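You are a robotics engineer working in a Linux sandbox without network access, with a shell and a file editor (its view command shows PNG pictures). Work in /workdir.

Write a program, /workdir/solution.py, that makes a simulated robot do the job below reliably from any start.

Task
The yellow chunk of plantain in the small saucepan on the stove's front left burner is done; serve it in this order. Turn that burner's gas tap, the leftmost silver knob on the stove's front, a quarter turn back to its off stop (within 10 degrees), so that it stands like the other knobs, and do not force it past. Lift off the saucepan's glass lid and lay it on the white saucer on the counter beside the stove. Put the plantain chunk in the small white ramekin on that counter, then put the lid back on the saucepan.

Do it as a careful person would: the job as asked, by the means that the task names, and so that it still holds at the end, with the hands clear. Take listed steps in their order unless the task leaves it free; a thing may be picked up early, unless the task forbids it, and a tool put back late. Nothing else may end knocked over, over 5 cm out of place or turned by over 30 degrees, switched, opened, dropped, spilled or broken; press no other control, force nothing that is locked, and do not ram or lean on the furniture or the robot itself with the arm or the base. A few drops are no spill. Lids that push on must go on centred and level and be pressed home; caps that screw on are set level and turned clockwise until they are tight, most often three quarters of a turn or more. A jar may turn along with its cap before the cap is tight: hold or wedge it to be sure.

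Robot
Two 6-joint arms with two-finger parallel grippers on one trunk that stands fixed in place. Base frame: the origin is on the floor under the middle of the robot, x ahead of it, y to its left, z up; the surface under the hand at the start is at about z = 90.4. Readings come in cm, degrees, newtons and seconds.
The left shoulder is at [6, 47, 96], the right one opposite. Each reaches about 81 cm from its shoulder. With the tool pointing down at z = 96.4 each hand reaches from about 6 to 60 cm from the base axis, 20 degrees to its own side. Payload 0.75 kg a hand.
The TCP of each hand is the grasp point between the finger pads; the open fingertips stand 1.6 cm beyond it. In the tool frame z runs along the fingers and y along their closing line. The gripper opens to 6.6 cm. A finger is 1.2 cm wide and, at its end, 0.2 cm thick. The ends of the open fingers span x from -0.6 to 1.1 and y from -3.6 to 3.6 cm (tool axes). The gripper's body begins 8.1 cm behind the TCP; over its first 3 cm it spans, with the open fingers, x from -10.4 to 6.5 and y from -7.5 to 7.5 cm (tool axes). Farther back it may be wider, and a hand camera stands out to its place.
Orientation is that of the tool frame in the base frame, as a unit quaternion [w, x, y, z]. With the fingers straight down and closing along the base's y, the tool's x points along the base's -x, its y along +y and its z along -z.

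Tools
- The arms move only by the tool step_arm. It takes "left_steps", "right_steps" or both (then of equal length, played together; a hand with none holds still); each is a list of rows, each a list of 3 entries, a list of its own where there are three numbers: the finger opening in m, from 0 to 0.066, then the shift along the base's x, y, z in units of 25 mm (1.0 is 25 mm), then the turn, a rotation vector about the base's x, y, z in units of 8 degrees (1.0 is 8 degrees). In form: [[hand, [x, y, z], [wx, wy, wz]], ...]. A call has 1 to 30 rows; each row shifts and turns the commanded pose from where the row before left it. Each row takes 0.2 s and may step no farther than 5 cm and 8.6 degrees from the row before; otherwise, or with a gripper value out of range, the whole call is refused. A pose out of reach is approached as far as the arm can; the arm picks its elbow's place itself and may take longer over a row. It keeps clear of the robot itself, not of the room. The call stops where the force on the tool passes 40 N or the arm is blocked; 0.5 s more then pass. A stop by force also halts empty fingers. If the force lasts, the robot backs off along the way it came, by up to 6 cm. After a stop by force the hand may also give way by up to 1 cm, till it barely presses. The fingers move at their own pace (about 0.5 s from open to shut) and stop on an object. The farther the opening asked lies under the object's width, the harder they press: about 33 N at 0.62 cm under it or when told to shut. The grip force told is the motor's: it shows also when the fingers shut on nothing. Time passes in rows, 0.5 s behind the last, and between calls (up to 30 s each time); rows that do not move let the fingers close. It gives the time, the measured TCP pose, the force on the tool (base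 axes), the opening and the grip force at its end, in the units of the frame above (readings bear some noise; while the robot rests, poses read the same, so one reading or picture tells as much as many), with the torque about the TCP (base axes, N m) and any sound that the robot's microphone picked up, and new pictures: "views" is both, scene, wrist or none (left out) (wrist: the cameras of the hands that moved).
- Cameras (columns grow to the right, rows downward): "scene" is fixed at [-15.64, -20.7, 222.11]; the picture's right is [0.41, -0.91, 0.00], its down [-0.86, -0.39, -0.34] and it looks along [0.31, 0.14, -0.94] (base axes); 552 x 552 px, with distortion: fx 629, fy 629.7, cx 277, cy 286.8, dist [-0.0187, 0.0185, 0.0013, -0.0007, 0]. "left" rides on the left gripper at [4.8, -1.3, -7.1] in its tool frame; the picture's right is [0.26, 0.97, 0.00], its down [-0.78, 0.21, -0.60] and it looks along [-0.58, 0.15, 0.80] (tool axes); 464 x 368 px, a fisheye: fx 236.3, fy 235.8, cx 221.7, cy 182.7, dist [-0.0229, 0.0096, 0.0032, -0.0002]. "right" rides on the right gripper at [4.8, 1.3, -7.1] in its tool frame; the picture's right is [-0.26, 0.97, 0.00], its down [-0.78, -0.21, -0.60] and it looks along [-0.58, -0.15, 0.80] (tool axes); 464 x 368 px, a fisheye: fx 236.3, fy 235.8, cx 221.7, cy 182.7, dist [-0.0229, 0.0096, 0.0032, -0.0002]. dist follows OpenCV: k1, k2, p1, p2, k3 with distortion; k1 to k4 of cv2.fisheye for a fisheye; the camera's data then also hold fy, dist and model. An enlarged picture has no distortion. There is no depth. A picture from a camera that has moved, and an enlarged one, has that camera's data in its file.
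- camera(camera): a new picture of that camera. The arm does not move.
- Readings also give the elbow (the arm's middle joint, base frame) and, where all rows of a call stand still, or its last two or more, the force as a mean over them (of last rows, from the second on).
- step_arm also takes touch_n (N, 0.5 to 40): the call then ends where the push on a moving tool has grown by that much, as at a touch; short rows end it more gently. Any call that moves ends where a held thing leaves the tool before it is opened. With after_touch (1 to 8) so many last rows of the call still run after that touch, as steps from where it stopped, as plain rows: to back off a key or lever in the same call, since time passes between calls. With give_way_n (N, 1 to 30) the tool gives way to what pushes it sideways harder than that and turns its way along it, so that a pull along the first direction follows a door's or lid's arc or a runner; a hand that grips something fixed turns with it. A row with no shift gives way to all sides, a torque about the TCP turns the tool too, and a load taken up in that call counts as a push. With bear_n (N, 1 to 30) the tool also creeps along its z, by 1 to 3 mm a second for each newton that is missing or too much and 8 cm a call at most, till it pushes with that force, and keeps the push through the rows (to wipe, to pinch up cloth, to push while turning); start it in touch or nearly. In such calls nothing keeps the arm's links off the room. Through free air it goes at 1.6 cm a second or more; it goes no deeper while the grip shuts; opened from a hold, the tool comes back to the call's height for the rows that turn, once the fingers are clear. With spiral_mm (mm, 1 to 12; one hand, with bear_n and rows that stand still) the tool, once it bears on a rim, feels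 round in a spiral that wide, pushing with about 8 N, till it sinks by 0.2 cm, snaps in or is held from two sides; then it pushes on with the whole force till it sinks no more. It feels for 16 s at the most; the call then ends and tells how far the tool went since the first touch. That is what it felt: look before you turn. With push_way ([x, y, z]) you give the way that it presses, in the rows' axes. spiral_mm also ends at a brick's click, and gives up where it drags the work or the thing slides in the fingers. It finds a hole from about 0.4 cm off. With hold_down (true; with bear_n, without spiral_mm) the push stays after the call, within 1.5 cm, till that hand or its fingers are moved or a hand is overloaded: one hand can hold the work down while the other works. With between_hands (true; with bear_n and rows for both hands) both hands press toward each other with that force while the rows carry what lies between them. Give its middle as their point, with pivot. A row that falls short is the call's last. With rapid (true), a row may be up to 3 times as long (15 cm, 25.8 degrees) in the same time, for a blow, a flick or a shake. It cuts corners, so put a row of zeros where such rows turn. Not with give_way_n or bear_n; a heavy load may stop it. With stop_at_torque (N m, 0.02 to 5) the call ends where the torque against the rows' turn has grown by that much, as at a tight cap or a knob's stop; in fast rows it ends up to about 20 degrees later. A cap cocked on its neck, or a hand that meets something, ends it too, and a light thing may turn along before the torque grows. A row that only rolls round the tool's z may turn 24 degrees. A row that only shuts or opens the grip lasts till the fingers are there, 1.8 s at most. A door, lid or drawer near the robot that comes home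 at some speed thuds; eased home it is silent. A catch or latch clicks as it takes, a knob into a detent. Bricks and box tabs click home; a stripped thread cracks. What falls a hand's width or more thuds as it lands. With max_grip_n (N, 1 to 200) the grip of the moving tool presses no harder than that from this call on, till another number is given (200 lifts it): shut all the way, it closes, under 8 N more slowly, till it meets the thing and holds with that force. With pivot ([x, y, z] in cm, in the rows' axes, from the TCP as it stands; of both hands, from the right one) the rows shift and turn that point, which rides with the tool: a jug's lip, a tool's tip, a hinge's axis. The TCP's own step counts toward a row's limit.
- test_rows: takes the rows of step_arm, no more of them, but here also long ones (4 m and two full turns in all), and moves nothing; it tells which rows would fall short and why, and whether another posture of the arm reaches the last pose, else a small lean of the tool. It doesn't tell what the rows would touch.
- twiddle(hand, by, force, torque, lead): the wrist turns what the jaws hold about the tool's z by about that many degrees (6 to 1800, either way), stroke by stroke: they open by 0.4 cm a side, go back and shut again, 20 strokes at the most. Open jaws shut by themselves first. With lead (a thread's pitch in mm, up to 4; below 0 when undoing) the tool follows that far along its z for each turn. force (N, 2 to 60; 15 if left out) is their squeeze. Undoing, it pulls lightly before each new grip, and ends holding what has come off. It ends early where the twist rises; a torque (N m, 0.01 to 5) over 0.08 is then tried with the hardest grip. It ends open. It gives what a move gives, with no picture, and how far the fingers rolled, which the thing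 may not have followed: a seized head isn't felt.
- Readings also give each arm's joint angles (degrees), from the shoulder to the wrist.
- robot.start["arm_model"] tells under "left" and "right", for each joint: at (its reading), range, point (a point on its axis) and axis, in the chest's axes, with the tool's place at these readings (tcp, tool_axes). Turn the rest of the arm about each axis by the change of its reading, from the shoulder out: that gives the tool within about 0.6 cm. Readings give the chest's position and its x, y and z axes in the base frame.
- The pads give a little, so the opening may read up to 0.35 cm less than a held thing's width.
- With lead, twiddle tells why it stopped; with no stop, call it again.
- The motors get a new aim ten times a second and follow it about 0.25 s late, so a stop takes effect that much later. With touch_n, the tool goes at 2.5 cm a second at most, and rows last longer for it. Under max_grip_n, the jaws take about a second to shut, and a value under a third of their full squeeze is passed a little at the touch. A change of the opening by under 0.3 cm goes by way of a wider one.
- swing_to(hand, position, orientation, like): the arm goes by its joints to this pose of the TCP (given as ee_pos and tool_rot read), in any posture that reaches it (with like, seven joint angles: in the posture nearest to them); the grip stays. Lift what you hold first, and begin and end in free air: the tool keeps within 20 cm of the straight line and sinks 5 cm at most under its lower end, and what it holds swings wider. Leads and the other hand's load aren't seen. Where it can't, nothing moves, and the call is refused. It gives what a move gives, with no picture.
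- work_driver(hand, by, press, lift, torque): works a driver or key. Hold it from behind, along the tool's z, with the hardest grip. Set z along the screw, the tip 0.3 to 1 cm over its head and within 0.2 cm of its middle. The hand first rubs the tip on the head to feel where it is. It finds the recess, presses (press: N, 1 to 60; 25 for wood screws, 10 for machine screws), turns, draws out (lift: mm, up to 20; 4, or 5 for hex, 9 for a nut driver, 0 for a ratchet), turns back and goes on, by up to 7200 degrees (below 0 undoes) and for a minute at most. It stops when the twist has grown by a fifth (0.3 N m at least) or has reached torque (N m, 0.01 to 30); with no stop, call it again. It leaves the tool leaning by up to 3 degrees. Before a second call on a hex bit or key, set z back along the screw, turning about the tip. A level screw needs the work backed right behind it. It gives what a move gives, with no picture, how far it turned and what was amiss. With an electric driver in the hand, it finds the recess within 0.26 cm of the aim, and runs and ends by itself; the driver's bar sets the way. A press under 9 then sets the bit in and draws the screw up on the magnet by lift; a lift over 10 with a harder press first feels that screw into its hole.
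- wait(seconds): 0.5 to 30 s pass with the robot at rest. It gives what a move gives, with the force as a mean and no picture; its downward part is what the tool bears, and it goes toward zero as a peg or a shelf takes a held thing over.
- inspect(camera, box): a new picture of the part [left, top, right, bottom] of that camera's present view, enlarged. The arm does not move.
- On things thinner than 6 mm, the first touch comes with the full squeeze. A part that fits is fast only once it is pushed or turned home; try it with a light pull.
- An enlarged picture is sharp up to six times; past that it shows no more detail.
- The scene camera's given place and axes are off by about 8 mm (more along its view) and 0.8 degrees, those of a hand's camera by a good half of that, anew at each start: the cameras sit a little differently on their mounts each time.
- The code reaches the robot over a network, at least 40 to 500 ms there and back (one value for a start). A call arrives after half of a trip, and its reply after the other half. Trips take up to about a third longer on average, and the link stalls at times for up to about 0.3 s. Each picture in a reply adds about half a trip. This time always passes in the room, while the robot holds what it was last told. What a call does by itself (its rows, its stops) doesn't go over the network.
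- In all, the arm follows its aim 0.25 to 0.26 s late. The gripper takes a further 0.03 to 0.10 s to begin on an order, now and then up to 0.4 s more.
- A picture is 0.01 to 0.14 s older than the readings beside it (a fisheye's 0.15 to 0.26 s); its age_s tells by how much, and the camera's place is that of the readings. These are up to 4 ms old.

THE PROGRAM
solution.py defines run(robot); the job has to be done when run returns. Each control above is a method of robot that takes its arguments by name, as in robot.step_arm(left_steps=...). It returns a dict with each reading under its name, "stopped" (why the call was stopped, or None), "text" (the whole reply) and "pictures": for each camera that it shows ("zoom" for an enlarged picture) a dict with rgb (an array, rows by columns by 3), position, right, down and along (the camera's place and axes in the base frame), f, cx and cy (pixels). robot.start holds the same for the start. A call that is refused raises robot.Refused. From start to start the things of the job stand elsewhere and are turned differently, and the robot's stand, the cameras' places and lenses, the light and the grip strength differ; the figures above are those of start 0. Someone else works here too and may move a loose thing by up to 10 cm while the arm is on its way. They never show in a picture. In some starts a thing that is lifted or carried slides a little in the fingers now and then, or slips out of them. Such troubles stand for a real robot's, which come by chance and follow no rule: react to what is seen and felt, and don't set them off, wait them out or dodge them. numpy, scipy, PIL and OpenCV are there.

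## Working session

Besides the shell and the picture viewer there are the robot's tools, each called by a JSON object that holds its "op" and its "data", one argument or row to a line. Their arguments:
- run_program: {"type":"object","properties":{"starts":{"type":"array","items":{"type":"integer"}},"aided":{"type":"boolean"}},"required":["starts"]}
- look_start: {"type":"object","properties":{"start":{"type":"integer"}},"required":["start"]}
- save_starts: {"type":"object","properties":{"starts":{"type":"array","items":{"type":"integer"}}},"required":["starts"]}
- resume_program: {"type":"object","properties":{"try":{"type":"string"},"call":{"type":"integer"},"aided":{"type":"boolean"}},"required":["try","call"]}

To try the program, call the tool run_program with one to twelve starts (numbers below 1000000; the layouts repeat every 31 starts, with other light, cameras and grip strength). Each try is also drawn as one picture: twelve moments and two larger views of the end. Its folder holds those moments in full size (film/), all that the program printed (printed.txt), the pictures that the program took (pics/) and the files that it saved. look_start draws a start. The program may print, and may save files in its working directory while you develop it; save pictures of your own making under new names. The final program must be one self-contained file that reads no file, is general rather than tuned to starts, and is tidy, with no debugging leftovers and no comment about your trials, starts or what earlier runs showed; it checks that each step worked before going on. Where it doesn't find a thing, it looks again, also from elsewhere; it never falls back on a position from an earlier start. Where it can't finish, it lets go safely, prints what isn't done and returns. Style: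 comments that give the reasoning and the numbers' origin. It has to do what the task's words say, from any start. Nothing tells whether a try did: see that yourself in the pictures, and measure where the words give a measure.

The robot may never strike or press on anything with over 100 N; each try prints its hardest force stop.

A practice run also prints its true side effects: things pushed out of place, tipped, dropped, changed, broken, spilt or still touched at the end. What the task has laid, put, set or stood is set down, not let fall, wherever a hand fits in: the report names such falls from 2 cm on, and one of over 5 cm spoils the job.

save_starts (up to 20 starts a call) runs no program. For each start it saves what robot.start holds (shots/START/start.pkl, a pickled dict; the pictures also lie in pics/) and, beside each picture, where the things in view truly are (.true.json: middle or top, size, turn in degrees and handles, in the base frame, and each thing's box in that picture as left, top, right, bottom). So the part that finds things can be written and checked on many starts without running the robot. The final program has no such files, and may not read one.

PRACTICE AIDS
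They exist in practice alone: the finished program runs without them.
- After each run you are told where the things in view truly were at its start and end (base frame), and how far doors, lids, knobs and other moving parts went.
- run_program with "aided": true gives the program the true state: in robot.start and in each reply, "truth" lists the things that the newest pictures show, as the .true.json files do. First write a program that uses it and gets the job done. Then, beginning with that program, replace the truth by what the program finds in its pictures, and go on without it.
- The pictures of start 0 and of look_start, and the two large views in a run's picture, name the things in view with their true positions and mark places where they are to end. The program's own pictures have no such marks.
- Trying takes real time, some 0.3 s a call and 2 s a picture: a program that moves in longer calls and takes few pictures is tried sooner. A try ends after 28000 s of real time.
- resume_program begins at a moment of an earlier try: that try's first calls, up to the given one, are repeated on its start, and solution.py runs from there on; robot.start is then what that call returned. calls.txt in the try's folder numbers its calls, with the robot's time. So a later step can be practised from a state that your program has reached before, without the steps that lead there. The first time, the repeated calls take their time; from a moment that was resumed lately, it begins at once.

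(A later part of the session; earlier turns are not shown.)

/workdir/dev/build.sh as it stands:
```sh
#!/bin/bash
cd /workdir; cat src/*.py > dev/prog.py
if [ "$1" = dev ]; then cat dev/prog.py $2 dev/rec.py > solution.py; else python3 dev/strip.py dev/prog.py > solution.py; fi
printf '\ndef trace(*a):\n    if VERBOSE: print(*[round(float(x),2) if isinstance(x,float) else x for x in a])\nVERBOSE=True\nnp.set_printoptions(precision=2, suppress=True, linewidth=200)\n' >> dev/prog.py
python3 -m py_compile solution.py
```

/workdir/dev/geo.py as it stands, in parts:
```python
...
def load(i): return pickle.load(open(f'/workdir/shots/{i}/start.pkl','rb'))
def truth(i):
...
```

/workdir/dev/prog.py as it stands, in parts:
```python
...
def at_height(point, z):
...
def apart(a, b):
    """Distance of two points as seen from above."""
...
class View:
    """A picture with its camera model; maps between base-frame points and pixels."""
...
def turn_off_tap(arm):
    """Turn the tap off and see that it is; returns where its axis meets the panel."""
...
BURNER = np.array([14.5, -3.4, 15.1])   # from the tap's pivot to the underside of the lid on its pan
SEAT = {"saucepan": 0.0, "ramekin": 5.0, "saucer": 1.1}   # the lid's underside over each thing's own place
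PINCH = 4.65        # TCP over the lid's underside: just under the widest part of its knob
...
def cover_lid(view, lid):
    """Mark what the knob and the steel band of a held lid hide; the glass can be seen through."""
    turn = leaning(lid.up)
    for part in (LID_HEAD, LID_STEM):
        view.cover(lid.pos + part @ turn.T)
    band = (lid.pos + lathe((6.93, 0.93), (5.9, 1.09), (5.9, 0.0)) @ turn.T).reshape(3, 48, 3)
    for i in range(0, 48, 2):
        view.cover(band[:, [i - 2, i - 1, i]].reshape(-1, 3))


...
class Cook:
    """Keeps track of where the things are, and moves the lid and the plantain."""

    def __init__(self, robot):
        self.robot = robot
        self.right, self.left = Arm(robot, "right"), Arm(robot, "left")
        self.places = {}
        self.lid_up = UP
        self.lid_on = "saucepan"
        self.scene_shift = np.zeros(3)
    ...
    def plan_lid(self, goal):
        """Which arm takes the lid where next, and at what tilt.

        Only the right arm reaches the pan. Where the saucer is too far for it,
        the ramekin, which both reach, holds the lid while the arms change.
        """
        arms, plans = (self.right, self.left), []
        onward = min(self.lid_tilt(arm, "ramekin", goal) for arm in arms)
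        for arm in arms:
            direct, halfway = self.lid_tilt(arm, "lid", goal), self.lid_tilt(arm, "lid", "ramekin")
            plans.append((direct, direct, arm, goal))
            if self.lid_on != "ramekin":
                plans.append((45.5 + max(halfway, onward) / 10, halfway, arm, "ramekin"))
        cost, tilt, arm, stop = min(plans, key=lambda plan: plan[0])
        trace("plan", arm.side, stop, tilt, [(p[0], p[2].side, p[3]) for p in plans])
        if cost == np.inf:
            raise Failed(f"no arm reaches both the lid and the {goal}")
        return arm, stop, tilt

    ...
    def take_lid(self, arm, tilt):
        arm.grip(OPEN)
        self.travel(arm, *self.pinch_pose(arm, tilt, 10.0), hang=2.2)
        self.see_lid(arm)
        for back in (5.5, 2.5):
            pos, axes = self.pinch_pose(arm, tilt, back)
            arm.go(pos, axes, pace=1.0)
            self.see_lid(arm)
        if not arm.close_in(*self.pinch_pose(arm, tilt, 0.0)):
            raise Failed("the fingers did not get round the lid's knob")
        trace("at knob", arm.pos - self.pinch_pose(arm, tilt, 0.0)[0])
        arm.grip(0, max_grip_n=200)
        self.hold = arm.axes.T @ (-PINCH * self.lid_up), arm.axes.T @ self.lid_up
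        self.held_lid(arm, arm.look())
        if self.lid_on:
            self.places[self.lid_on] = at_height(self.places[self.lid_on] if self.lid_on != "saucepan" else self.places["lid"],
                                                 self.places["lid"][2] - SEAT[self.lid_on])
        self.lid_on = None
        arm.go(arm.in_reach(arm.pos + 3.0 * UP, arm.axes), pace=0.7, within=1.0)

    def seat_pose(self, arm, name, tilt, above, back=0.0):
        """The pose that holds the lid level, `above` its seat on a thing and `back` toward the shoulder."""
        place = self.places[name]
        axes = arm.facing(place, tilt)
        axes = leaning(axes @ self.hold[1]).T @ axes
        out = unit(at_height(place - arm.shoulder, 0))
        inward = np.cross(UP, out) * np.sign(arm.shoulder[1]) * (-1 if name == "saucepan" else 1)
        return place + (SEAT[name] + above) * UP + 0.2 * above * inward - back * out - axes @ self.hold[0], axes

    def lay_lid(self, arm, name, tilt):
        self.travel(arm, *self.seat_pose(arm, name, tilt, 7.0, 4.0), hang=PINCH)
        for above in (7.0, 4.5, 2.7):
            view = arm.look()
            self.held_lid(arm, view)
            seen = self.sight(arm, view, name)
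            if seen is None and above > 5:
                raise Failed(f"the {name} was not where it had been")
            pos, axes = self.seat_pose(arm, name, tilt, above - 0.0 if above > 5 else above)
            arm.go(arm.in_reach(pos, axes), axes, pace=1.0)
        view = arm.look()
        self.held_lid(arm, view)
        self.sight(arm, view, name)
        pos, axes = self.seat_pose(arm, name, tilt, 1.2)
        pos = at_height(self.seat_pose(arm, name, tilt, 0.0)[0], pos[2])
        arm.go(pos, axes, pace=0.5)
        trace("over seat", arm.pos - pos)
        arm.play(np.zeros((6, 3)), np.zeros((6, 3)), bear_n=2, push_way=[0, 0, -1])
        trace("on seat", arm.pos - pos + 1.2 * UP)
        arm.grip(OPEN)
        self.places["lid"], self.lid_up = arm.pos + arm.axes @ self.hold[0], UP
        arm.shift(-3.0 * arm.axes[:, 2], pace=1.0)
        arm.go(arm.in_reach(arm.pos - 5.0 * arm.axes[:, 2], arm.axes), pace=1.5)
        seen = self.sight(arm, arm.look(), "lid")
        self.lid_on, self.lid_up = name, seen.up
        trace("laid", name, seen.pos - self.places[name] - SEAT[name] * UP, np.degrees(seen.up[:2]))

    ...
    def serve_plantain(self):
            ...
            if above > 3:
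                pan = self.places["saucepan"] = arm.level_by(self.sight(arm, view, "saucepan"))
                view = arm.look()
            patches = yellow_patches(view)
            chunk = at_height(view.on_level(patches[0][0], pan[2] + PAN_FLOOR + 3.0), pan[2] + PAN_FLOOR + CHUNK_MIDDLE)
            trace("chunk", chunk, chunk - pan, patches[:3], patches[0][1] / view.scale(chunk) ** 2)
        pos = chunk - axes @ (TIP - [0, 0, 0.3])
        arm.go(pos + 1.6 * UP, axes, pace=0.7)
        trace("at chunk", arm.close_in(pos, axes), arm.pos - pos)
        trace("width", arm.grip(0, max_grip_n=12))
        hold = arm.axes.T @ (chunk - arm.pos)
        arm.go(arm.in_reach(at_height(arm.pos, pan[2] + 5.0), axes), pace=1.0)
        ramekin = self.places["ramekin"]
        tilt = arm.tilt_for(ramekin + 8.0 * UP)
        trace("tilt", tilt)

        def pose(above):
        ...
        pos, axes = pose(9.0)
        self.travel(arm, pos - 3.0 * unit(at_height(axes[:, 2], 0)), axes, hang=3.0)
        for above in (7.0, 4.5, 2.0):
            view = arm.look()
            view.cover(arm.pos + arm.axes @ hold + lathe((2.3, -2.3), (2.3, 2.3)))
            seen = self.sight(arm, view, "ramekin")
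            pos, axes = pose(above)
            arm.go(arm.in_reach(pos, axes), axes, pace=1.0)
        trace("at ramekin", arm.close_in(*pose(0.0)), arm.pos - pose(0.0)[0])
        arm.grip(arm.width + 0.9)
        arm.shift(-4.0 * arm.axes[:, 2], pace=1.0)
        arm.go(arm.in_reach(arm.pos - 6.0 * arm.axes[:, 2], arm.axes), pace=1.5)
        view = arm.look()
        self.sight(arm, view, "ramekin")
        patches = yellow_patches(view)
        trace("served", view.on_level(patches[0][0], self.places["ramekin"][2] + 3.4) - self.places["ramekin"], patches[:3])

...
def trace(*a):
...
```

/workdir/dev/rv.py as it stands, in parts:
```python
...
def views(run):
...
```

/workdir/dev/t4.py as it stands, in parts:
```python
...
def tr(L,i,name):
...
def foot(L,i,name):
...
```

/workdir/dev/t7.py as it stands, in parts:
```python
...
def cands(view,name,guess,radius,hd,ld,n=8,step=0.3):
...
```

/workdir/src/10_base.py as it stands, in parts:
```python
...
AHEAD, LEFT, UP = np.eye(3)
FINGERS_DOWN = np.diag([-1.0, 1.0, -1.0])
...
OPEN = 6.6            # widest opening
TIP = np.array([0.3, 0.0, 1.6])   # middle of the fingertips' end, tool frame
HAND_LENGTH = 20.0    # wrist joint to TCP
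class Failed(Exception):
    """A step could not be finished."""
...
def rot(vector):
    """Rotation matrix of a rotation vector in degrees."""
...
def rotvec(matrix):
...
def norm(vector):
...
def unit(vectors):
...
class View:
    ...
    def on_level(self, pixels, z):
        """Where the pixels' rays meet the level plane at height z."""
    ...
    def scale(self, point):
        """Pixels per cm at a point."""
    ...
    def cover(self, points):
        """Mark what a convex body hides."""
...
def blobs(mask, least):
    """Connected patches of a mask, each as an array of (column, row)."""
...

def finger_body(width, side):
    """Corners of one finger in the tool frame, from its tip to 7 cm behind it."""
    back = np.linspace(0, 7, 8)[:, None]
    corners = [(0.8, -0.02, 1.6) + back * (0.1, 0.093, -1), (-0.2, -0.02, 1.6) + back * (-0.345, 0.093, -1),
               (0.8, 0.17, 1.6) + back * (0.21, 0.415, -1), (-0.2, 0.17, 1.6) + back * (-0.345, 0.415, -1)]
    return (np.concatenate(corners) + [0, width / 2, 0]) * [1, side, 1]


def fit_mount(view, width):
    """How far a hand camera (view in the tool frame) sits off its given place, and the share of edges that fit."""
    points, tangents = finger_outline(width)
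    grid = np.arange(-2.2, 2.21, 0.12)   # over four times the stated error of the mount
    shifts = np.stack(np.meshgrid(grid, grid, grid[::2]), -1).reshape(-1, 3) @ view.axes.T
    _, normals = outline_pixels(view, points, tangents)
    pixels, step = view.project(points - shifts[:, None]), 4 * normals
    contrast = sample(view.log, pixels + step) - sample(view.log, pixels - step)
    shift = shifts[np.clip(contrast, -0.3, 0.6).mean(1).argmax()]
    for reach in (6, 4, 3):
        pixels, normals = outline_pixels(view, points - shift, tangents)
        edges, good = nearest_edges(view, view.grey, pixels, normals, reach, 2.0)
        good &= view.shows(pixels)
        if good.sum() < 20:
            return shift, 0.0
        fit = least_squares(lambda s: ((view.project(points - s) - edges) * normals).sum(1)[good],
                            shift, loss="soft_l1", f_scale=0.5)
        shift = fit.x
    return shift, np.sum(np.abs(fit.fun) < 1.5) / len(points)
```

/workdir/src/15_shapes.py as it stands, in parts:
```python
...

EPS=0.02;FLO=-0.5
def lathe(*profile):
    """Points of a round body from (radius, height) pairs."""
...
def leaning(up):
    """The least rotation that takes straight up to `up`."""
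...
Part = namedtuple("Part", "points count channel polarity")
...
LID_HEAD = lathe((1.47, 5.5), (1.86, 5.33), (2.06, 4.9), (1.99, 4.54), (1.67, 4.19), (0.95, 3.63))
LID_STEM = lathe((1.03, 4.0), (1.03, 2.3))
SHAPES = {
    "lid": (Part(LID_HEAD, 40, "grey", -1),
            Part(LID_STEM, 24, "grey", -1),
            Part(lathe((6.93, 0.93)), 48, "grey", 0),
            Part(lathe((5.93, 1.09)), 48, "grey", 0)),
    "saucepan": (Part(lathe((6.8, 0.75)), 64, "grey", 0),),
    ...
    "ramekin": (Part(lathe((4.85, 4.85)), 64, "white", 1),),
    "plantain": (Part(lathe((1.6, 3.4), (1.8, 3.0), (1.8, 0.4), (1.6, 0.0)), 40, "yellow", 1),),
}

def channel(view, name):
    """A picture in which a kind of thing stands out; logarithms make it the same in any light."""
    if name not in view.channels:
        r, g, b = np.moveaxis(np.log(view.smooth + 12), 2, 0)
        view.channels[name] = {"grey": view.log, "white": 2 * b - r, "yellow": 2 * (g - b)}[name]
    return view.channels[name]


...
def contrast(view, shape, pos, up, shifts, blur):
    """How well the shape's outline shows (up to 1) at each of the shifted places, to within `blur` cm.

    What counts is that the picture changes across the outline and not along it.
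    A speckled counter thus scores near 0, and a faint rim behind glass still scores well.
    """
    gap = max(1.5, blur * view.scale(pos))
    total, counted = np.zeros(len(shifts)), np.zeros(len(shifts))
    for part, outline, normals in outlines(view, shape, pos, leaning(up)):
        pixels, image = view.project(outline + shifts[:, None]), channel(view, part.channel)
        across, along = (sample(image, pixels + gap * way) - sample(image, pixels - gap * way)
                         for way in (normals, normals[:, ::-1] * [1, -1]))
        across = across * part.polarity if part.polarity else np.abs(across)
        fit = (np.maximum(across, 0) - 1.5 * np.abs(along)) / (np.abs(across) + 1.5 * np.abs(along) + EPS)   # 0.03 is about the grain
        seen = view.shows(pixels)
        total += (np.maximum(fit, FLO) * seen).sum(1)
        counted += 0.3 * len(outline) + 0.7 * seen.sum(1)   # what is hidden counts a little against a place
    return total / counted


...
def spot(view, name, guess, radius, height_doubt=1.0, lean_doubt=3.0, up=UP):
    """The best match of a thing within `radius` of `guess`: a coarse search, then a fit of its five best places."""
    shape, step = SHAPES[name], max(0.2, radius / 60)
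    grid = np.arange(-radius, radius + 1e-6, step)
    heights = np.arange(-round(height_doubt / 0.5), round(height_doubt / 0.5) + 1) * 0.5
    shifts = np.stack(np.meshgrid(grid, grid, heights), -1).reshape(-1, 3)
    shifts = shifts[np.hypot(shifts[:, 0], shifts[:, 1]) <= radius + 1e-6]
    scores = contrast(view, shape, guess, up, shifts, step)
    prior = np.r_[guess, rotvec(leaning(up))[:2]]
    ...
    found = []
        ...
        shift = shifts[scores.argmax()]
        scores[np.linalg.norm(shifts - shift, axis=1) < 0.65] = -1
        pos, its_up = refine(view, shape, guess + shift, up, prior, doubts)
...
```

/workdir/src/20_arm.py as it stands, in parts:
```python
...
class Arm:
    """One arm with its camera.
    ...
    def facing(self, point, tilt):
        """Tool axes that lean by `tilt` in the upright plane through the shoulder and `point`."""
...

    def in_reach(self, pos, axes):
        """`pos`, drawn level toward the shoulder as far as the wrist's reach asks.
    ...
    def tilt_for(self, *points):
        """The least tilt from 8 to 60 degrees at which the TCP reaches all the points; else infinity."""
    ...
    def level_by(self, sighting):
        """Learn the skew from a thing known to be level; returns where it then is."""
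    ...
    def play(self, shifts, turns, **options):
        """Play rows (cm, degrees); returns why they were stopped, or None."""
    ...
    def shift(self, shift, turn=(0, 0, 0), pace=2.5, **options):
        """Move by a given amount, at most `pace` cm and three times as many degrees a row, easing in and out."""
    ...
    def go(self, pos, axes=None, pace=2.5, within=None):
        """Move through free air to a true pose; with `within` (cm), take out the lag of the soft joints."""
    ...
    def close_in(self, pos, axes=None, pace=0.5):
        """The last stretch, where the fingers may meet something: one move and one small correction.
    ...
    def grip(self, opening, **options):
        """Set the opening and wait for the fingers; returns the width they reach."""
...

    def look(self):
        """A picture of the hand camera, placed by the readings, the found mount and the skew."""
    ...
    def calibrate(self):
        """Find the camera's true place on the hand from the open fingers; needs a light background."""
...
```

```bash
cd /workdir/dev && cat geo.py | sed -n '1,60p' | grep -n "def " ; cat > t8.py <<'E'
from t7 import *
import geo
R={}
for i in range(0,40):
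    st=geo.load(i); v=View(st['pictures']['scene']); T=geo.truth(i)
    T=T if isinstance(T,dict) else {t['name']:t for t in T}
    for name,tn in (('lid','saucepan lid'),('saucer','saucer'),('ramekin','ramekin')):
        t=at_height(T[tn]['centre'],T[tn]['foot_top_z'][0])
        c=cands(v,name,t+[3,-4,0],25,0.1,0.1,n=6,step=0.4)
        s,p=max([(s,p) for s,p in c if apart(p,t)<4.0],default=(0,t),key=lambda a:a[0]); f=max([s for s,p in c if apart(p,t)>4.0],default=0)
        R.setdefault(name,[]).append((s,f,*(p-t)))
for n,r in R.items():
    r=np.array(r); print(n,'true min/med',r[:,0].min().round(2),np.median(r[:,0]).round(2),'false max/med',r[:,1].max().round(2),np.median(r[:,1]).round(2),'err sd',r[:,2:].std(0), 'rel to lid mean/sd',(r[:,2:]-np.array(R['lid'])[:,2:]).mean(0),(r[:,2:]-np.array(R['lid'])[:,2:]).std(0))
for run in ('011_start0','011_start22','011_start9'):
    L,V=views(run); pan=at_height(tr(L,0,'saucepan lid')['centre'],100.3)
    for i,v in V.items():
        if L[i][1].get('camera')!='scene': continue
        o=[]
        for name,tn in (('lid','saucepan lid'),('saucer','saucer'),('ramekin','ramekin'),('saucepan',0)):
            t=foot(L,i,tn) if tn else pan
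            c=cands(v,name,t+[3,-4,0],16,0.1,0.1 if name!='lid' else 2,n=6,step=0.3)
            s,p=max([(s,p) for s,p in c if apart(p,t)<3.0],default=(0,t),key=lambda a:a[0]); f=max([s for s,p in c if apart(p,t)>3.0],default=0)
            o.append('%s %.2f/%.2f'%(name,s,f))
        print(run,i,*o)
E
python3 t8.py;  python3 lg.py pics 011_start22 4 0.9 38 73 147 185
```

```text
3:def load(i): return pickle.load(open(f'/workdir/shots/{i}/start.pkl','rb'))
4:def truth(i):
9:def axes(p):
12:def project(p,X):
25:def ray(p,uv):
41:def tri(obs):
47:def onz(p,uv,z):
49:def quat(q): return Rot.from_quat([q[1],q[2],q[3],q[0]]).as_matrix()
lid true min/med 0.0 0.59 false max/med 0.6 0.09 err sd [0.97 1.21 0.01] rel to lid mean/sd [0. 0. 0.] [0. 0. 0.]
saucer true min/med 0.2 0.65 false max/med 0.63 0.06 err sd [1.11 1.26 0.01] rel to lid mean/sd [-0.16  0.06  0.  ] [0.53 0.53 0.01]
ramekin true min/med 0.39 0.63 false max/med 0.27 0.2 err sd [1.01 1.24 0.  ] rel to lid mean/sd [-0.14  0.07  0.  ] [0.41 0.67 0.01]
011_start0 35 lid 0.57/0.16 saucer 0.74/-0.06 ramekin 0.61/0.19 saucepan 0.57/0.29
011_start0 103 lid 0.33/0.02 saucer 0.00/-0.01 ramekin 0.16/0.08 saucepan 0.70/0.19
011_start22 38 lid 0.62/0.09 saucer 0.71/0.03 ramekin 0.69/0.17 saucepan 0.48/0.17
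011_start22 73 lid 0.44/0.11 saucer 0.71/0.01 ramekin 0.16/0.15 saucepan 0.68/0.18
011_start22 147 lid 0.50/0.02 saucer 0.02/0.06 ramekin 0.58/0.30 saucepan 0.72/0.19
011_start22 185 lid 0.23/0.07 saucer 0.26/0.08 ramekin 0.07/0.08 saucepan 0.71/0.14
011_start9 35 lid 0.63/0.00 saucer 0.73/0.01 ramekin 0.80/0.25 saucepan 0.57/0.13
011_start9 101 lid 0.31/0.06 saucer 0.16/-0.01 ramekin 0.47/0.11 saucepan 0.67/0.17
```

View /workdir/dev/a.png

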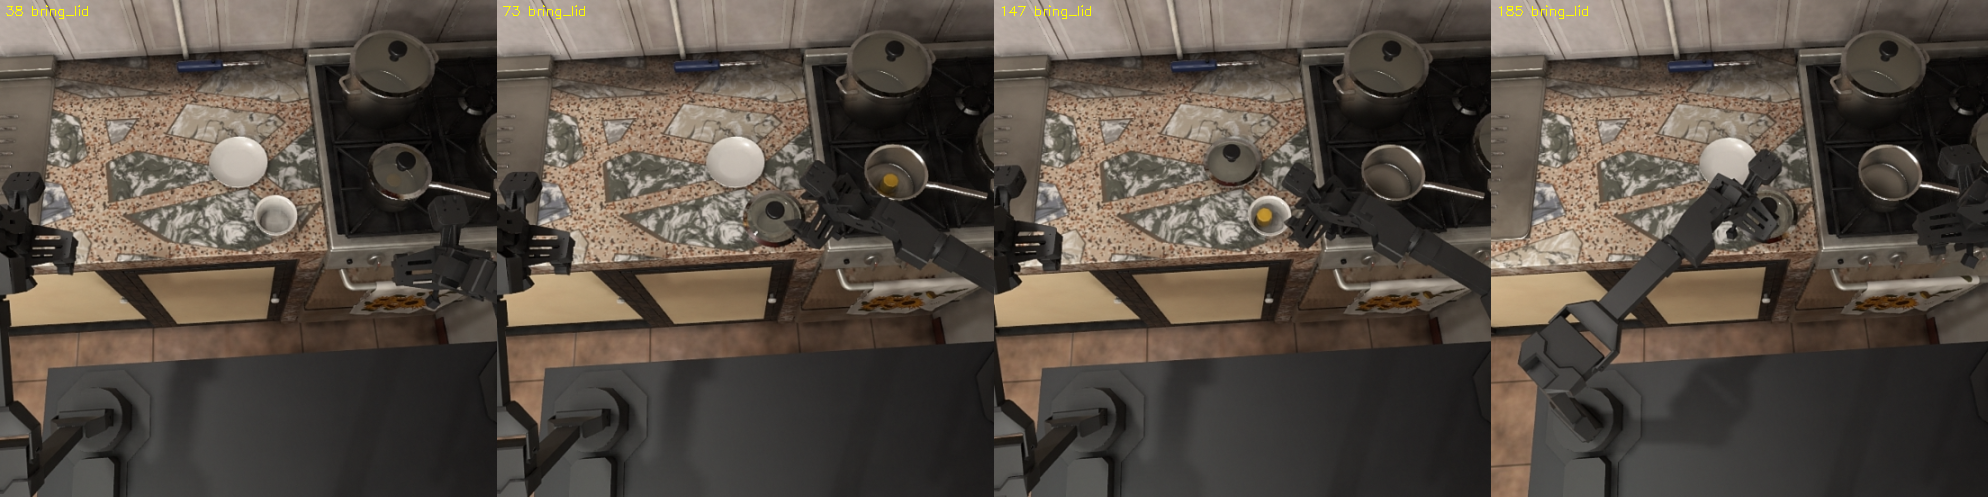

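```bash
cd /workdir
python3 - <<'E'
s=open('src/15_shapes.py').read()
s=s.replace("EPS=0.02;FLO=-0.5\n","").replace("+ EPS)   # 0.03 is about the grain","+ 0.02)   # 0.02: the grain").replace("FLO","-0.5")
s=s.replace('''    "plantain": (Part(lathe((1.6, 3.4), (1.8, 3.0), (1.8, 0.4), (1.6, 0.0)), 40, "yellow", 1),),\n''','')
s=s.replace('''        r, g, b = np.moveaxis(np.log(view.smooth + 12), 2, 0)
        view.channels[name] = {"grey": view.log, "white": 2 * b - r, "yellow": 2 * (g - b)}[name]
''','''        r, _, b = np.moveaxis(np.log(view.smooth + 12), 2, 0)
        view.channels[name] = {"grey": view.log, "white": 2 * b - r}[name]
''')
s=s.replace('''    shape, step = SHAPES[name], max(0.2, radius / 60)''','''    shape, step = SHAPES[name], float(np.clip(radius / 15, 0.1, 0.35))''')
s=s.replace("np.linalg.norm(shifts - shift, axis=1) < 0.65] = -1","np.linalg.norm(shifts - shift, axis=1) < 3.3 * step] = -1")
open('src/15_shapes.py','w').write(s)

s=open('src/10_base.py').read()
old=s[s.index("def finger_body("):s.index("def fit_mount(")]
new='''def finger_body(width, side):
    """Points along the four long edges of one finger, in the tool frame, from its tip to 7 cm behind it."""
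    back = np.linspace(0, 7, 29)
    inner, outer = 0.093 * back - 0.02, np.minimum(0.17 + 0.415 * back, 2.1)
    edges = ((0.8 + 0.1 * back, inner), (0.8 + 0.21 * back, outer),
             (-0.2 - 0.345 * back, inner), (-0.2 - 0.345 * back, outer))
    return np.concatenate([np.c_[x, side * (y + width / 2), 1.6 - back] for x, y in edges])


'''
s=s.replace(old,new)
open('src/10_base.py','w').write(s)

s=open('src/20_arm.py').read()
s=s.replace('''    def in_reach(self, pos, axes):''','''    def stretch(self, pos, axes):
        """How far the wrist is from the shoulder in a pose."""
        return norm(pos - HAND_LENGTH * axes[:, 2] - self.shoulder)

    def in_reach(self, pos, axes):''')
s=s.replace('''    def look(self):''','''    def rise(self, height):
        """Draw the hand straight up.

        Drawn back along its fingers instead, it would first move level, until the joints' friction
        is taken up, and drag what it has just let go of.
        """
        self.shift(min(height, 4.0) * UP, pace=1.0)
        if height > 4.0:
            self.go(self.in_reach(self.pos + (height - 3.0) * UP, self.axes), pace=1.5)

    def look(self):''')
open('src/20_arm.py','w').write(s)
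E
cat > src/40_cook.py <<'E'
# ---------------------------------------------------------------- lid and plantain

# Measured heights and places (cm).
COUNTER = 90.0
BURNER = np.array([14.5, -3.4, 15.1])   # from the tap's pivot to the underside of the lid on its pan
SEAT = {"saucepan": 0.0, "ramekin": 5.0, "saucer": 1.1}   # the lid's underside over each thing's own place
PINCH = 4.65        # TCP over the lid's underside: just under the widest part of its knob
CHUNK_MIDDLE = 1.7  # over what the plantain stands on
Vessel = namedtuple("Vessel", "floor rim radius")   # heights over its place, and the radius inside its rim
VESSELS = {"saucepan": Vessel(-6.7, 0.75, 6.25), "ramekin": Vessel(0.4, 5.0, 4.2)}
# A thing in plain view scores 0.4 or more; chance patterns stay under 0.3.
SURE = 0.33


def cover_lid(view, lid):
    """Mark what the knob and the steel band of a held lid hide; the glass can be seen through."""
    turn = leaning(lid.up)
    for part in (LID_HEAD, LID_STEM):
        view.cover(lid.pos + part @ turn.T)
    band = (lid.pos + lathe((6.93, 0.93), (5.9, 1.09), (5.9, 0.0)) @ turn.T).reshape(3, 48, 3)
    for i in range(0, 48, 2):
        view.cover(band[:, [i - 2, i - 1, i]].reshape(-1, 3))


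def spot_plantain(view, guess, radius):
    """The strongly yellow patch of the chunk's size nearest to `guess`, as a point at that height, or None.

    The chunk shows 9 to 16 square cm; its images in the steel are duller, and smeared out.
    """
    r, g, b = np.moveaxis(view.smooth, 2, 0)
    found = []
    for blob in blobs((g - b > 0.5 * g + 8) & (r < 1.6 * g), 20):
        point = view.on_level(blob.mean(0), guess[2])
        area = len(blob) / view.scale(point) ** 2
        trace("patch", point, float(area), float(np.linalg.cond(np.cov(blob.T))))
        if 3.5 < area < 30 and np.linalg.cond(np.cov(blob.T)) < 5 and apart(point, guess) < radius:
            found.append(point)
    return min(found, key=lambda point: apart(point, guess), default=None)


def tilt_of(up):
    return float(np.degrees(np.arccos(min(up[2], 1.0))))


class Cook:
    """Keeps track of where the things are, and moves the lid and the plantain."""

    def __init__(self, robot):
        self.robot = robot
        self.right, self.left = Arm(robot, "right"), Arm(robot, "left")
        self.arm = self.right          # the one at work; the other waits at home
        self.scene_shift = np.zeros(3)
        self.places = {}
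        self.lid_on = "saucepan"       # None while it is carried or lies anywhere else
        self.lid_up = UP
        self.plantain_in = "saucepan"  # likewise
        self.held = None               # "lid" or "plantain"
        self.hold = np.zeros(3)        # its place in the tool frame
        self.hold_up = UP              # and the lid's up in that frame

    # ---- finding things

    def scene(self):
        view = View(self.robot.camera(camera="scene")["pictures"]["scene"])
        view.pos = view.pos + self.scene_shift
        return view

    def look(self):
        """A picture of the working hand's camera, with what the hand holds marked as hiding the rest."""
        arm = self.arm
        self.feel_load()
        view = arm.look()
        load = arm.pos + arm.axes @ self.hold
        if self.held == "plantain":
            view.cover(load + lathe((2.3, -2.3), (2.3, 2.3)))
        elif self.held == "lid":
            # The lid may have swivelled in the fingers, so it is measured anew each time.
            lid = spot(view, "lid", load, 1.0, 0.6, 5.0, arm.axes @ self.hold_up)
            trace("held", arm.axes.T @ (lid.pos - arm.pos), "lean", np.degrees(lid.up[:2]), float(lid.score), arm.width)
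            self.hold, self.hold_up = arm.axes.T @ (lid.pos - arm.pos), arm.axes.T @ lid.up
            cover_lid(view, lid)
        return view

    def feel_load(self):
        """Notice by the fingers' width that the load is gone."""
        if self.held and self.arm.width < 1.5:   # less than the lid's stem
            name, self.held = self.held, None
            self.places[name] = self.arm.pos + self.arm.axes @ self.hold
            raise Failed(f"the {name} is not in the fingers")

    def sight(self, view, name, radius, height_doubt, least=SURE):
        """Find a round thing near its last place and keep where it is; returns the sighting or None."""
        lean = (4.0, self.lid_up) if name == "lid" else (1.2, UP)   # a bare rim tells little about its lean
        seen = spot(view, name, self.places[name], radius, height_doubt, *lean)
        trace("sight", name, radius, seen.pos, "lean", np.degrees(seen.up[:2]), float(seen.score), "moved", seen.pos - self.places[name])
        if seen.score < least:
            return None
        self.places[name] = seen.pos
        if name == "lid":
            self.lid_up = seen.up
            if self.lid_on:
                self.places[self.lid_on] = seen.pos - SEAT[self.lid_on] * UP
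        return seen

    def sweep(self, view, name, height_doubt):
        """Look for a thing as far round as someone may have moved it (10 cm), leaving out its look-alikes."""
        for other in {"saucer", "ramekin"} - {name, self.lid_on if name == "lid" else None}:
            view.cover(self.places[other] + SHAPES[other][0].points)
        return self.sight(view, name, 14.0, height_doubt)

    def find(self, name):
        """See a thing from the hand's present place.

        If it has gone, it is sought with both cameras, also from farther back and from the side,
        and the step is given up either way, since the way to it has to be planned anew.
        """
        seen = self.sight(self.look(), name, 3.0, 0.7)
        if seen:
            return seen
        arm, start = self.arm, self.arm.pos
        out = unit(at_height(start - arm.shoulder, 0))
        for back, aside in ((0, 0), (7, 0), (7, 12), (7, -12)):
            if back:
                self.travel(start - back * out + aside * np.cross(UP, out) + 3.0 * UP, arm.axes)
            if self.sweep(self.scene(), name, 0.1) or self.sweep(self.look(), name, 0.7):
                raise Failed(f"the {name} has been moved")
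        raise Failed(f"the {name} was not found")

    def take_stock(self, pivot):
        """Find the things from above; the lid on its burner shows the scene camera's error."""
        burner = pivot + BURNER
        for name in ("lid", "saucer", "ramekin"):
            for view in (View(self.robot.start["pictures"]["scene"]), None):
                if view is None:
                    self.park()
                    view = self.scene()
                else:
                    view.pos = view.pos + self.scene_shift
                # The counter is some 55 cm deep and free as far again from the stove.
                guess, radius = (burner, 8.0) if name == "lid" else (at_height(burner + [7, 35, 0], COUNTER), 32.0)
                seen = spot(view, name, guess, radius, 0.1, 0.1)
                trace("stock", name, seen.pos, float(seen.score))
                if seen.score > SURE:
                    break
            else:
                raise Failed(f"the {name} was not found")
            if name == "lid":
                self.scene_shift = self.scene_shift + burner - seen.pos
            self.places[name] = seen.pos
        self.places.update(lid=burner, saucepan=burner)

    # ---- moving about

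    def over(self, point):
        """`point`, raised so that the hand and its load clear everything there.

        A change of direction lets the soft joints drop the hand by up to 2 cm, so 3 cm are kept clear.
        """
        tops = [(self.places["saucepan"], 0.8)] + ([] if self.held == "lid" else [(self.places["lid"], 5.5)])
        # 17 cm are two radii and a margin; beyond them the way may sink at 45 degrees.
        top = max(place[2] + height - max(0.0, apart(point, place) - 17.0) for place, height in tops)
        hang = {"lid": PINCH, "plantain": 3.5, None: 2.2}[self.held]
        return at_height(point, max(point[2], max(top, COUNTER + SEAT["ramekin"]) + 3.0 + hang))

    def travel(self, pos, axes):
        """Go to a pose in short legs, no higher than need be, so that a load has not far to fall."""
        arm = self.arm
        start, first = arm.pos, arm.axes
        turn = rotvec(axes @ first.T)
        if apart(start, pos) > 5.0:
            if self.over(start)[2] > start[2] + 1.0:
                arm.go(arm.in_reach(self.over(start), first), first, pace=1.5, within=1.0)
            legs = int(np.ceil(apart(start, pos) / 9.0))
            for share in np.arange(1, legs + 1) / legs:
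                between = rot(share * turn) @ first
                arm.go(arm.in_reach(self.over(start + share * (pos - start)), between), between, pace=2.0)
        arm.go(arm.in_reach(pos, axes), axes, pace=1.5, within=0.8)

    def park(self):
        """Take the empty hand home, over the pots."""
        arm = self.arm
        if norm(arm.pos - arm.home) > 3.0:
            arm.go(arm.in_reach(at_height(arm.pos, max(arm.pos[2], 113.0)), arm.axes))
            arm.go(arm.home, FINGERS_DOWN)

    def work_with(self, arm):
        if arm is not self.arm:
            self.park()
            self.arm = arm
        arm.calibrate()

    # ---- the lid

    def lid_tilt(self, arm, *names):
        """The tilt at which an arm can lift the lid clear of each of the places, with 1 cm to spare."""
        seats = [self.places[name] + (SEAT.get(name, 0.0) + PINCH) * UP for name in names]
        return arm.tilt_for(*[seat + (7.0 if seat[2] > 103 else 3.0) * UP for seat in seats])

    def plan_lid(self, goal):
        """Which arm takes the lid, and at what tilt; it has to keep that tilt to keep the lid level.

        Only the right arm reaches the pan. Where the saucer is too far for it at 45 degrees,
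        the ramekin, which both reach, holds the lid while the arms change.
        """
        arms, plans = (self.right, self.left), []
        onward = min(self.lid_tilt(arm, "ramekin", goal) for arm in arms)
        for arm in arms:
            direct, halfway = self.lid_tilt(arm, "lid", goal), self.lid_tilt(arm, "lid", "ramekin")
            plans.append((direct, direct, arm))
            if self.lid_on != "ramekin":
                plans.append((45.5 + max(halfway, onward) / 10, halfway, arm))
        cost, tilt, arm = min(plans, key=lambda plan: plan[0])
        trace("plan", arm.side, tilt, [(p[0], p[2].side) for p in plans])
        if cost == np.inf:
            raise Failed(f"no arm reaches both the lid and the {goal}")
        return arm, tilt

    def pinch_pose(self, tilt, back):
        axes = leaning(self.lid_up) @ self.arm.facing(self.places["lid"], tilt)
        return self.places["lid"] + PINCH * self.lid_up - back * axes[:, 2], axes

    def take_lid(self, tilt):
        arm = self.arm
        arm.grip(OPEN)
        for back in (10.0, 5.5, 2.5):
            if back == 10.0:
                self.travel(*self.pinch_pose(tilt, back))
            else:
                arm.go(*self.pinch_pose(tilt, back), pace=1.0)
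            arm.calibrate()
            lid = self.find("lid")
            if self.lid_on in VESSELS:   # on a rim it lies level, which shows the hand's true turn
                self.places["lid"], self.lid_up = arm.level_by(lid), UP
                self.places[self.lid_on] = self.places["lid"] - SEAT[self.lid_on] * UP
        if not arm.close_in(*self.pinch_pose(tilt, 0.0)):
            raise Failed("the fingers did not get round the lid's knob")
        self.hold, self.hold_up = arm.axes.T @ (self.places["lid"] - arm.pos), arm.axes.T @ self.lid_up
        if not 3.0 < arm.grip(0, max_grip_n=200) < 4.5:   # the knob is 4.1 wide
            arm.grip(OPEN)
            raise Failed("the fingers missed the lid's knob")
        self.held, self.lid_on = "lid", None
        arm.go(arm.in_reach(arm.pos + 3.0 * UP, arm.axes), pace=0.7, within=1.0)
        self.look()

    def seat_pose(self, name, above, back=0.0):
        """The pose that holds the lid level, `above` its seat on a thing and `back` toward the shoulder."""
        place = self.places[name]
        axes = self.arm.facing(place, tilt_of(-self.hold_up))
        axes = leaning(axes @ self.hold_up).T @ axes
        out = unit(at_height(place - self.arm.shoulder, 0))
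        return place + (SEAT[name] + above) * UP - back * out - axes @ self.hold, axes

    def lay_lid(self, goal):
        """Lay the held lid on the goal or, if this grip does not reach there, where it can be gripped anew."""
        arm = self.arm
        name = next((name for name in (goal, "ramekin", "saucepan", "saucer")
                     if arm.stretch(*self.seat_pose(name, 2.0)) < 59.4), None)
        if name is None:
            raise Failed("there is nowhere in reach to lay the lid")
        # From above and a little back, the whole rim shows through the glass.
        self.travel(*self.seat_pose(name, 7.0, 4.0))
        self.find(name)
        if arm.stretch(*self.seat_pose(name, 2.0)) > 59.7:
            raise Failed(f"the {name} is out of reach with this grip")
        for above, back in ((6.0, 1.5), (4.0, 0.7)):
            pos, axes = self.seat_pose(name, above, back)
            arm.go(arm.in_reach(pos, axes), axes, pace=1.0)
            if not self.sight(self.look(), name, 0.8, 0.2, least=0.22):   # the band hides more and more of it
                raise Failed(f"the {name} went out of sight")
        arm.go(*self.seat_pose(name, 2.2), pace=0.7)
        self.look()
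        pos, axes = self.seat_pose(name, 1.0)
        arm.go(pos, axes, pace=0.5)
        trace("over seat", arm.pos - pos)
        arm.play(np.zeros((6, 3)), np.zeros((6, 3)), bear_n=2, push_way=[0, 0, -1])
        trace("on seat", arm.pos - pos + UP)
        self.feel_load()
        if arm.pos[2] > pos[2] + 0.5:
            raise Failed(f"the lid did not come down on the {name}")
        self.places["lid"], self.lid_up = arm.pos + arm.axes @ self.hold, UP
        arm.grip(OPEN)
        self.held = None
        arm.rise(5.0)
        arm.go(arm.in_reach(arm.pos - 4.0 * arm.axes[:, 2], arm.axes), pace=1.5)
        lid = self.find("lid")
        miss = lid.pos - self.places[name] - SEAT[name] * UP
        trace("laid", name, miss, np.degrees(lid.up[:2]))
        # Caught on the pan's rim, it leans by 4 degrees or more; in the saucer's hollow it may lean a little.
        off, lean = (2.0, 9.0) if name == "saucer" else (1.0, 3.0)
        if norm(miss[:2]) > off or abs(miss[2]) > 0.8 or tilt_of(lid.up) > lean:
            raise Failed(f"the lid does not lie right on the {name}")
        self.lid_on = name

    def move_lid(self, goal):
        """One carry of the lid toward its goal; returns whether it is there."""
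        if not self.held:
            arm, tilt = self.plan_lid(goal)
            self.work_with(arm)
            self.take_lid(tilt)
        self.lay_lid(goal)
        return self.lid_on == goal

    # ---- the plantain

    def clearance(self, name, pos, axes, width):
        """How far the fingers stay inside a vessel's rim."""
        place, vessel = self.places[name], VESSELS[name]
        points = pos - place + np.concatenate([finger_body(width, side) for side in (-1, 1)]) @ axes.T
        return vessel.radius - np.linalg.norm(points[points[:, 2] < vessel.rim + 0.2, :2], axis=1).max(initial=0)

    def aim_tips(self, tips):
        """The most upright pose in reach that puts the fingertips at a point."""
        arm = self.arm
        for tilt in range(8, 61):
            axes = arm.facing(tips, tilt)
            pos = tips - axes @ TIP
            if apart(pos, arm.in_reach(pos, axes)) == 0:
                return pos, axes
        raise Failed("that place is out of reach")

    def take_plantain(self):
        arm = self.arm
        floor = self.places["saucepan"][2] + VESSELS["saucepan"].floor
        chunk = at_height(self.places["saucepan"], floor + CHUNK_MIDDLE)
        arm.grip(5.0)   # any wider, and the fingers' backs near the pan's rim
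        self.travel(*self.aim_tips(chunk + 11.5 * UP))
        floor = self.find("saucepan").pos[2] + VESSELS["saucepan"].floor
        for above in (11.5, 7.5, 4.0):
            if above < 11:
                arm.go(*self.aim_tips(chunk + above * UP), pace=1.0)
            # Its sides mirror the dark steel, so the yellow patch is mostly its top.
            top = spot_plantain(self.look(), at_height(chunk, floor + 3.0), 6.0)
            if top is None:
                raise Failed("the plantain was not seen in the pan")
            chunk = at_height(top, floor + CHUNK_MIDDLE)
            trace("chunk", chunk, chunk - self.places["saucepan"])
        pos, axes = self.aim_tips(chunk - 0.2 * UP)
        trace("clear", float(self.clearance("saucepan", pos, axes, 5.0)), tilt_of(-axes[:, 2]))
        arm.go(pos + 1.6 * UP, axes, pace=0.7)
        there = arm.close_in(pos, axes)
        trace("at chunk", there, arm.pos - pos)
        if not 2.8 < arm.grip(0, max_grip_n=12) < 4.6:   # it is 3.4 high and 3.6 wide
            arm.grip(5.0)
            raise Failed("the fingers missed the plantain")
        self.held, self.plantain_in, self.hold = "plantain", None, arm.axes.T @ (chunk - arm.pos)
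        arm.go(*self.aim_tips(arm.pos + arm.axes @ TIP + 11.0 * UP), pace=1.0, within=1.0)

    def serving_pose(self, above, back=0.0):
        """The pose that holds the plantain as deep in the ramekin as the fingers fit, or `above` that."""
        arm, place = self.arm, self.places["ramekin"]
        tilt = tilt_of(-self.aim_tips(place + 4.0 * UP)[1][:, 2])
        out = unit(at_height(place - arm.shoulder, 0))
        middle = place + (VESSELS["ramekin"].floor + CHUNK_MIDDLE + 0.2) * UP + min(0.03 * tilt, 1.0) * out
        for _ in range(30):   # slanted fingers fit better toward the far side, and not so deep
            axes = arm.facing(place, tilt)
            if self.clearance("ramekin", middle - axes @ self.hold, axes, arm.width + 0.7) > 0.2:
                break
            middle = middle + 0.1 * UP
        return middle + above * UP - back * out - axes @ self.hold, axes

    def put_plantain(self):
        arm = self.arm
        self.travel(*self.serving_pose(8.5, 3.0))
        self.find("ramekin")
        for above in (6.5, 4.0):
            pos, axes = self.serving_pose(above)
            arm.go(arm.in_reach(pos, axes), axes, pace=1.0)
            if not self.sight(self.look(), "ramekin", 0.8, 0.2, least=0.22):   # the chunk hides part of it
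                raise Failed("the ramekin went out of sight")
        arm.go(*self.serving_pose(1.6), pace=0.7)
        pos, axes = self.serving_pose(0.0)
        there = arm.close_in(pos, axes)
        trace("at ramekin", there, arm.pos - pos, pos + axes @ self.hold - self.places["ramekin"], tilt_of(-axes[:, 2]))
        self.feel_load()
        self.places["plantain"] = arm.pos + arm.axes @ self.hold
        arm.grip(arm.width + 0.8)
        self.held = None
        arm.rise(7.0)
        arm.go(arm.in_reach(arm.pos - 3.0 * arm.axes[:, 2], arm.axes), pace=1.5)
        self.find("ramekin")
        seen = spot_plantain(self.look(), self.places["ramekin"] + 2.8 * UP, 2.8)
        trace("served", seen if seen is None else seen - self.places["ramekin"])
        if seen is None:
            raise Failed("the plantain is not in the ramekin")
        self.plantain_in = "ramekin"

    def move_plantain(self):
        """One carry of the plantain; returns whether it is in the ramekin."""
        if not self.held:
            self.work_with(self.right)
            self.take_plantain()
        self.put_plantain()
        return self.plantain_in == "ramekin"

    # ---- the job

    def close_tap(self):
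        self.take_stock(turn_off_tap(self.arm))
        return True

    def persist(self, step, *arguments):
        """Repeat a step till it reports its goal; after a setback the hand draws clear first."""
        why = "it took too many moves"
        for _ in range(TRIES):
            try:
                if step(*arguments):
                    return
            except (Failed, self.robot.Refused) as setback:
                why = setback
                trace("SETBACK", str(why))
                self.arm.shift(3.0 * UP - 1.5 * self.arm.axes[:, 2], pace=1.0)
                trace("scene", self.scene() is None, self.arm.look() is None, self.arm.width)
                if self.arm.width < 1.5 and self.held or "fingers" in str(why) and "not in" in str(why):
                    self.park()
                    self.scene()
                    raise Failed("slip")
        raise Failed(why)

TRIES = 6
E
cat > src/90_run.py <<'E'


def run(robot):
    cook = Cook(robot)
    steps = [("turn the gas tap off", cook.close_tap),
             ("lay the lid on the saucer", cook.move_lid, "saucer"),
             ("put the plantain in the ramekin", cook.move_plantain),
             ("put the lid back on the saucepan", cook.move_lid, "saucepan")]
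    try:
        while steps:
            cook.persist(*steps[0][1:])
            steps.pop(0)
    except Failed as why:
        print(f"Not done: {'; '.join(step[0] for step in steps)}. Reason: {why}.")
    cook.park()
E
dev/build.sh dev && echo ok
```

```text
ok
```

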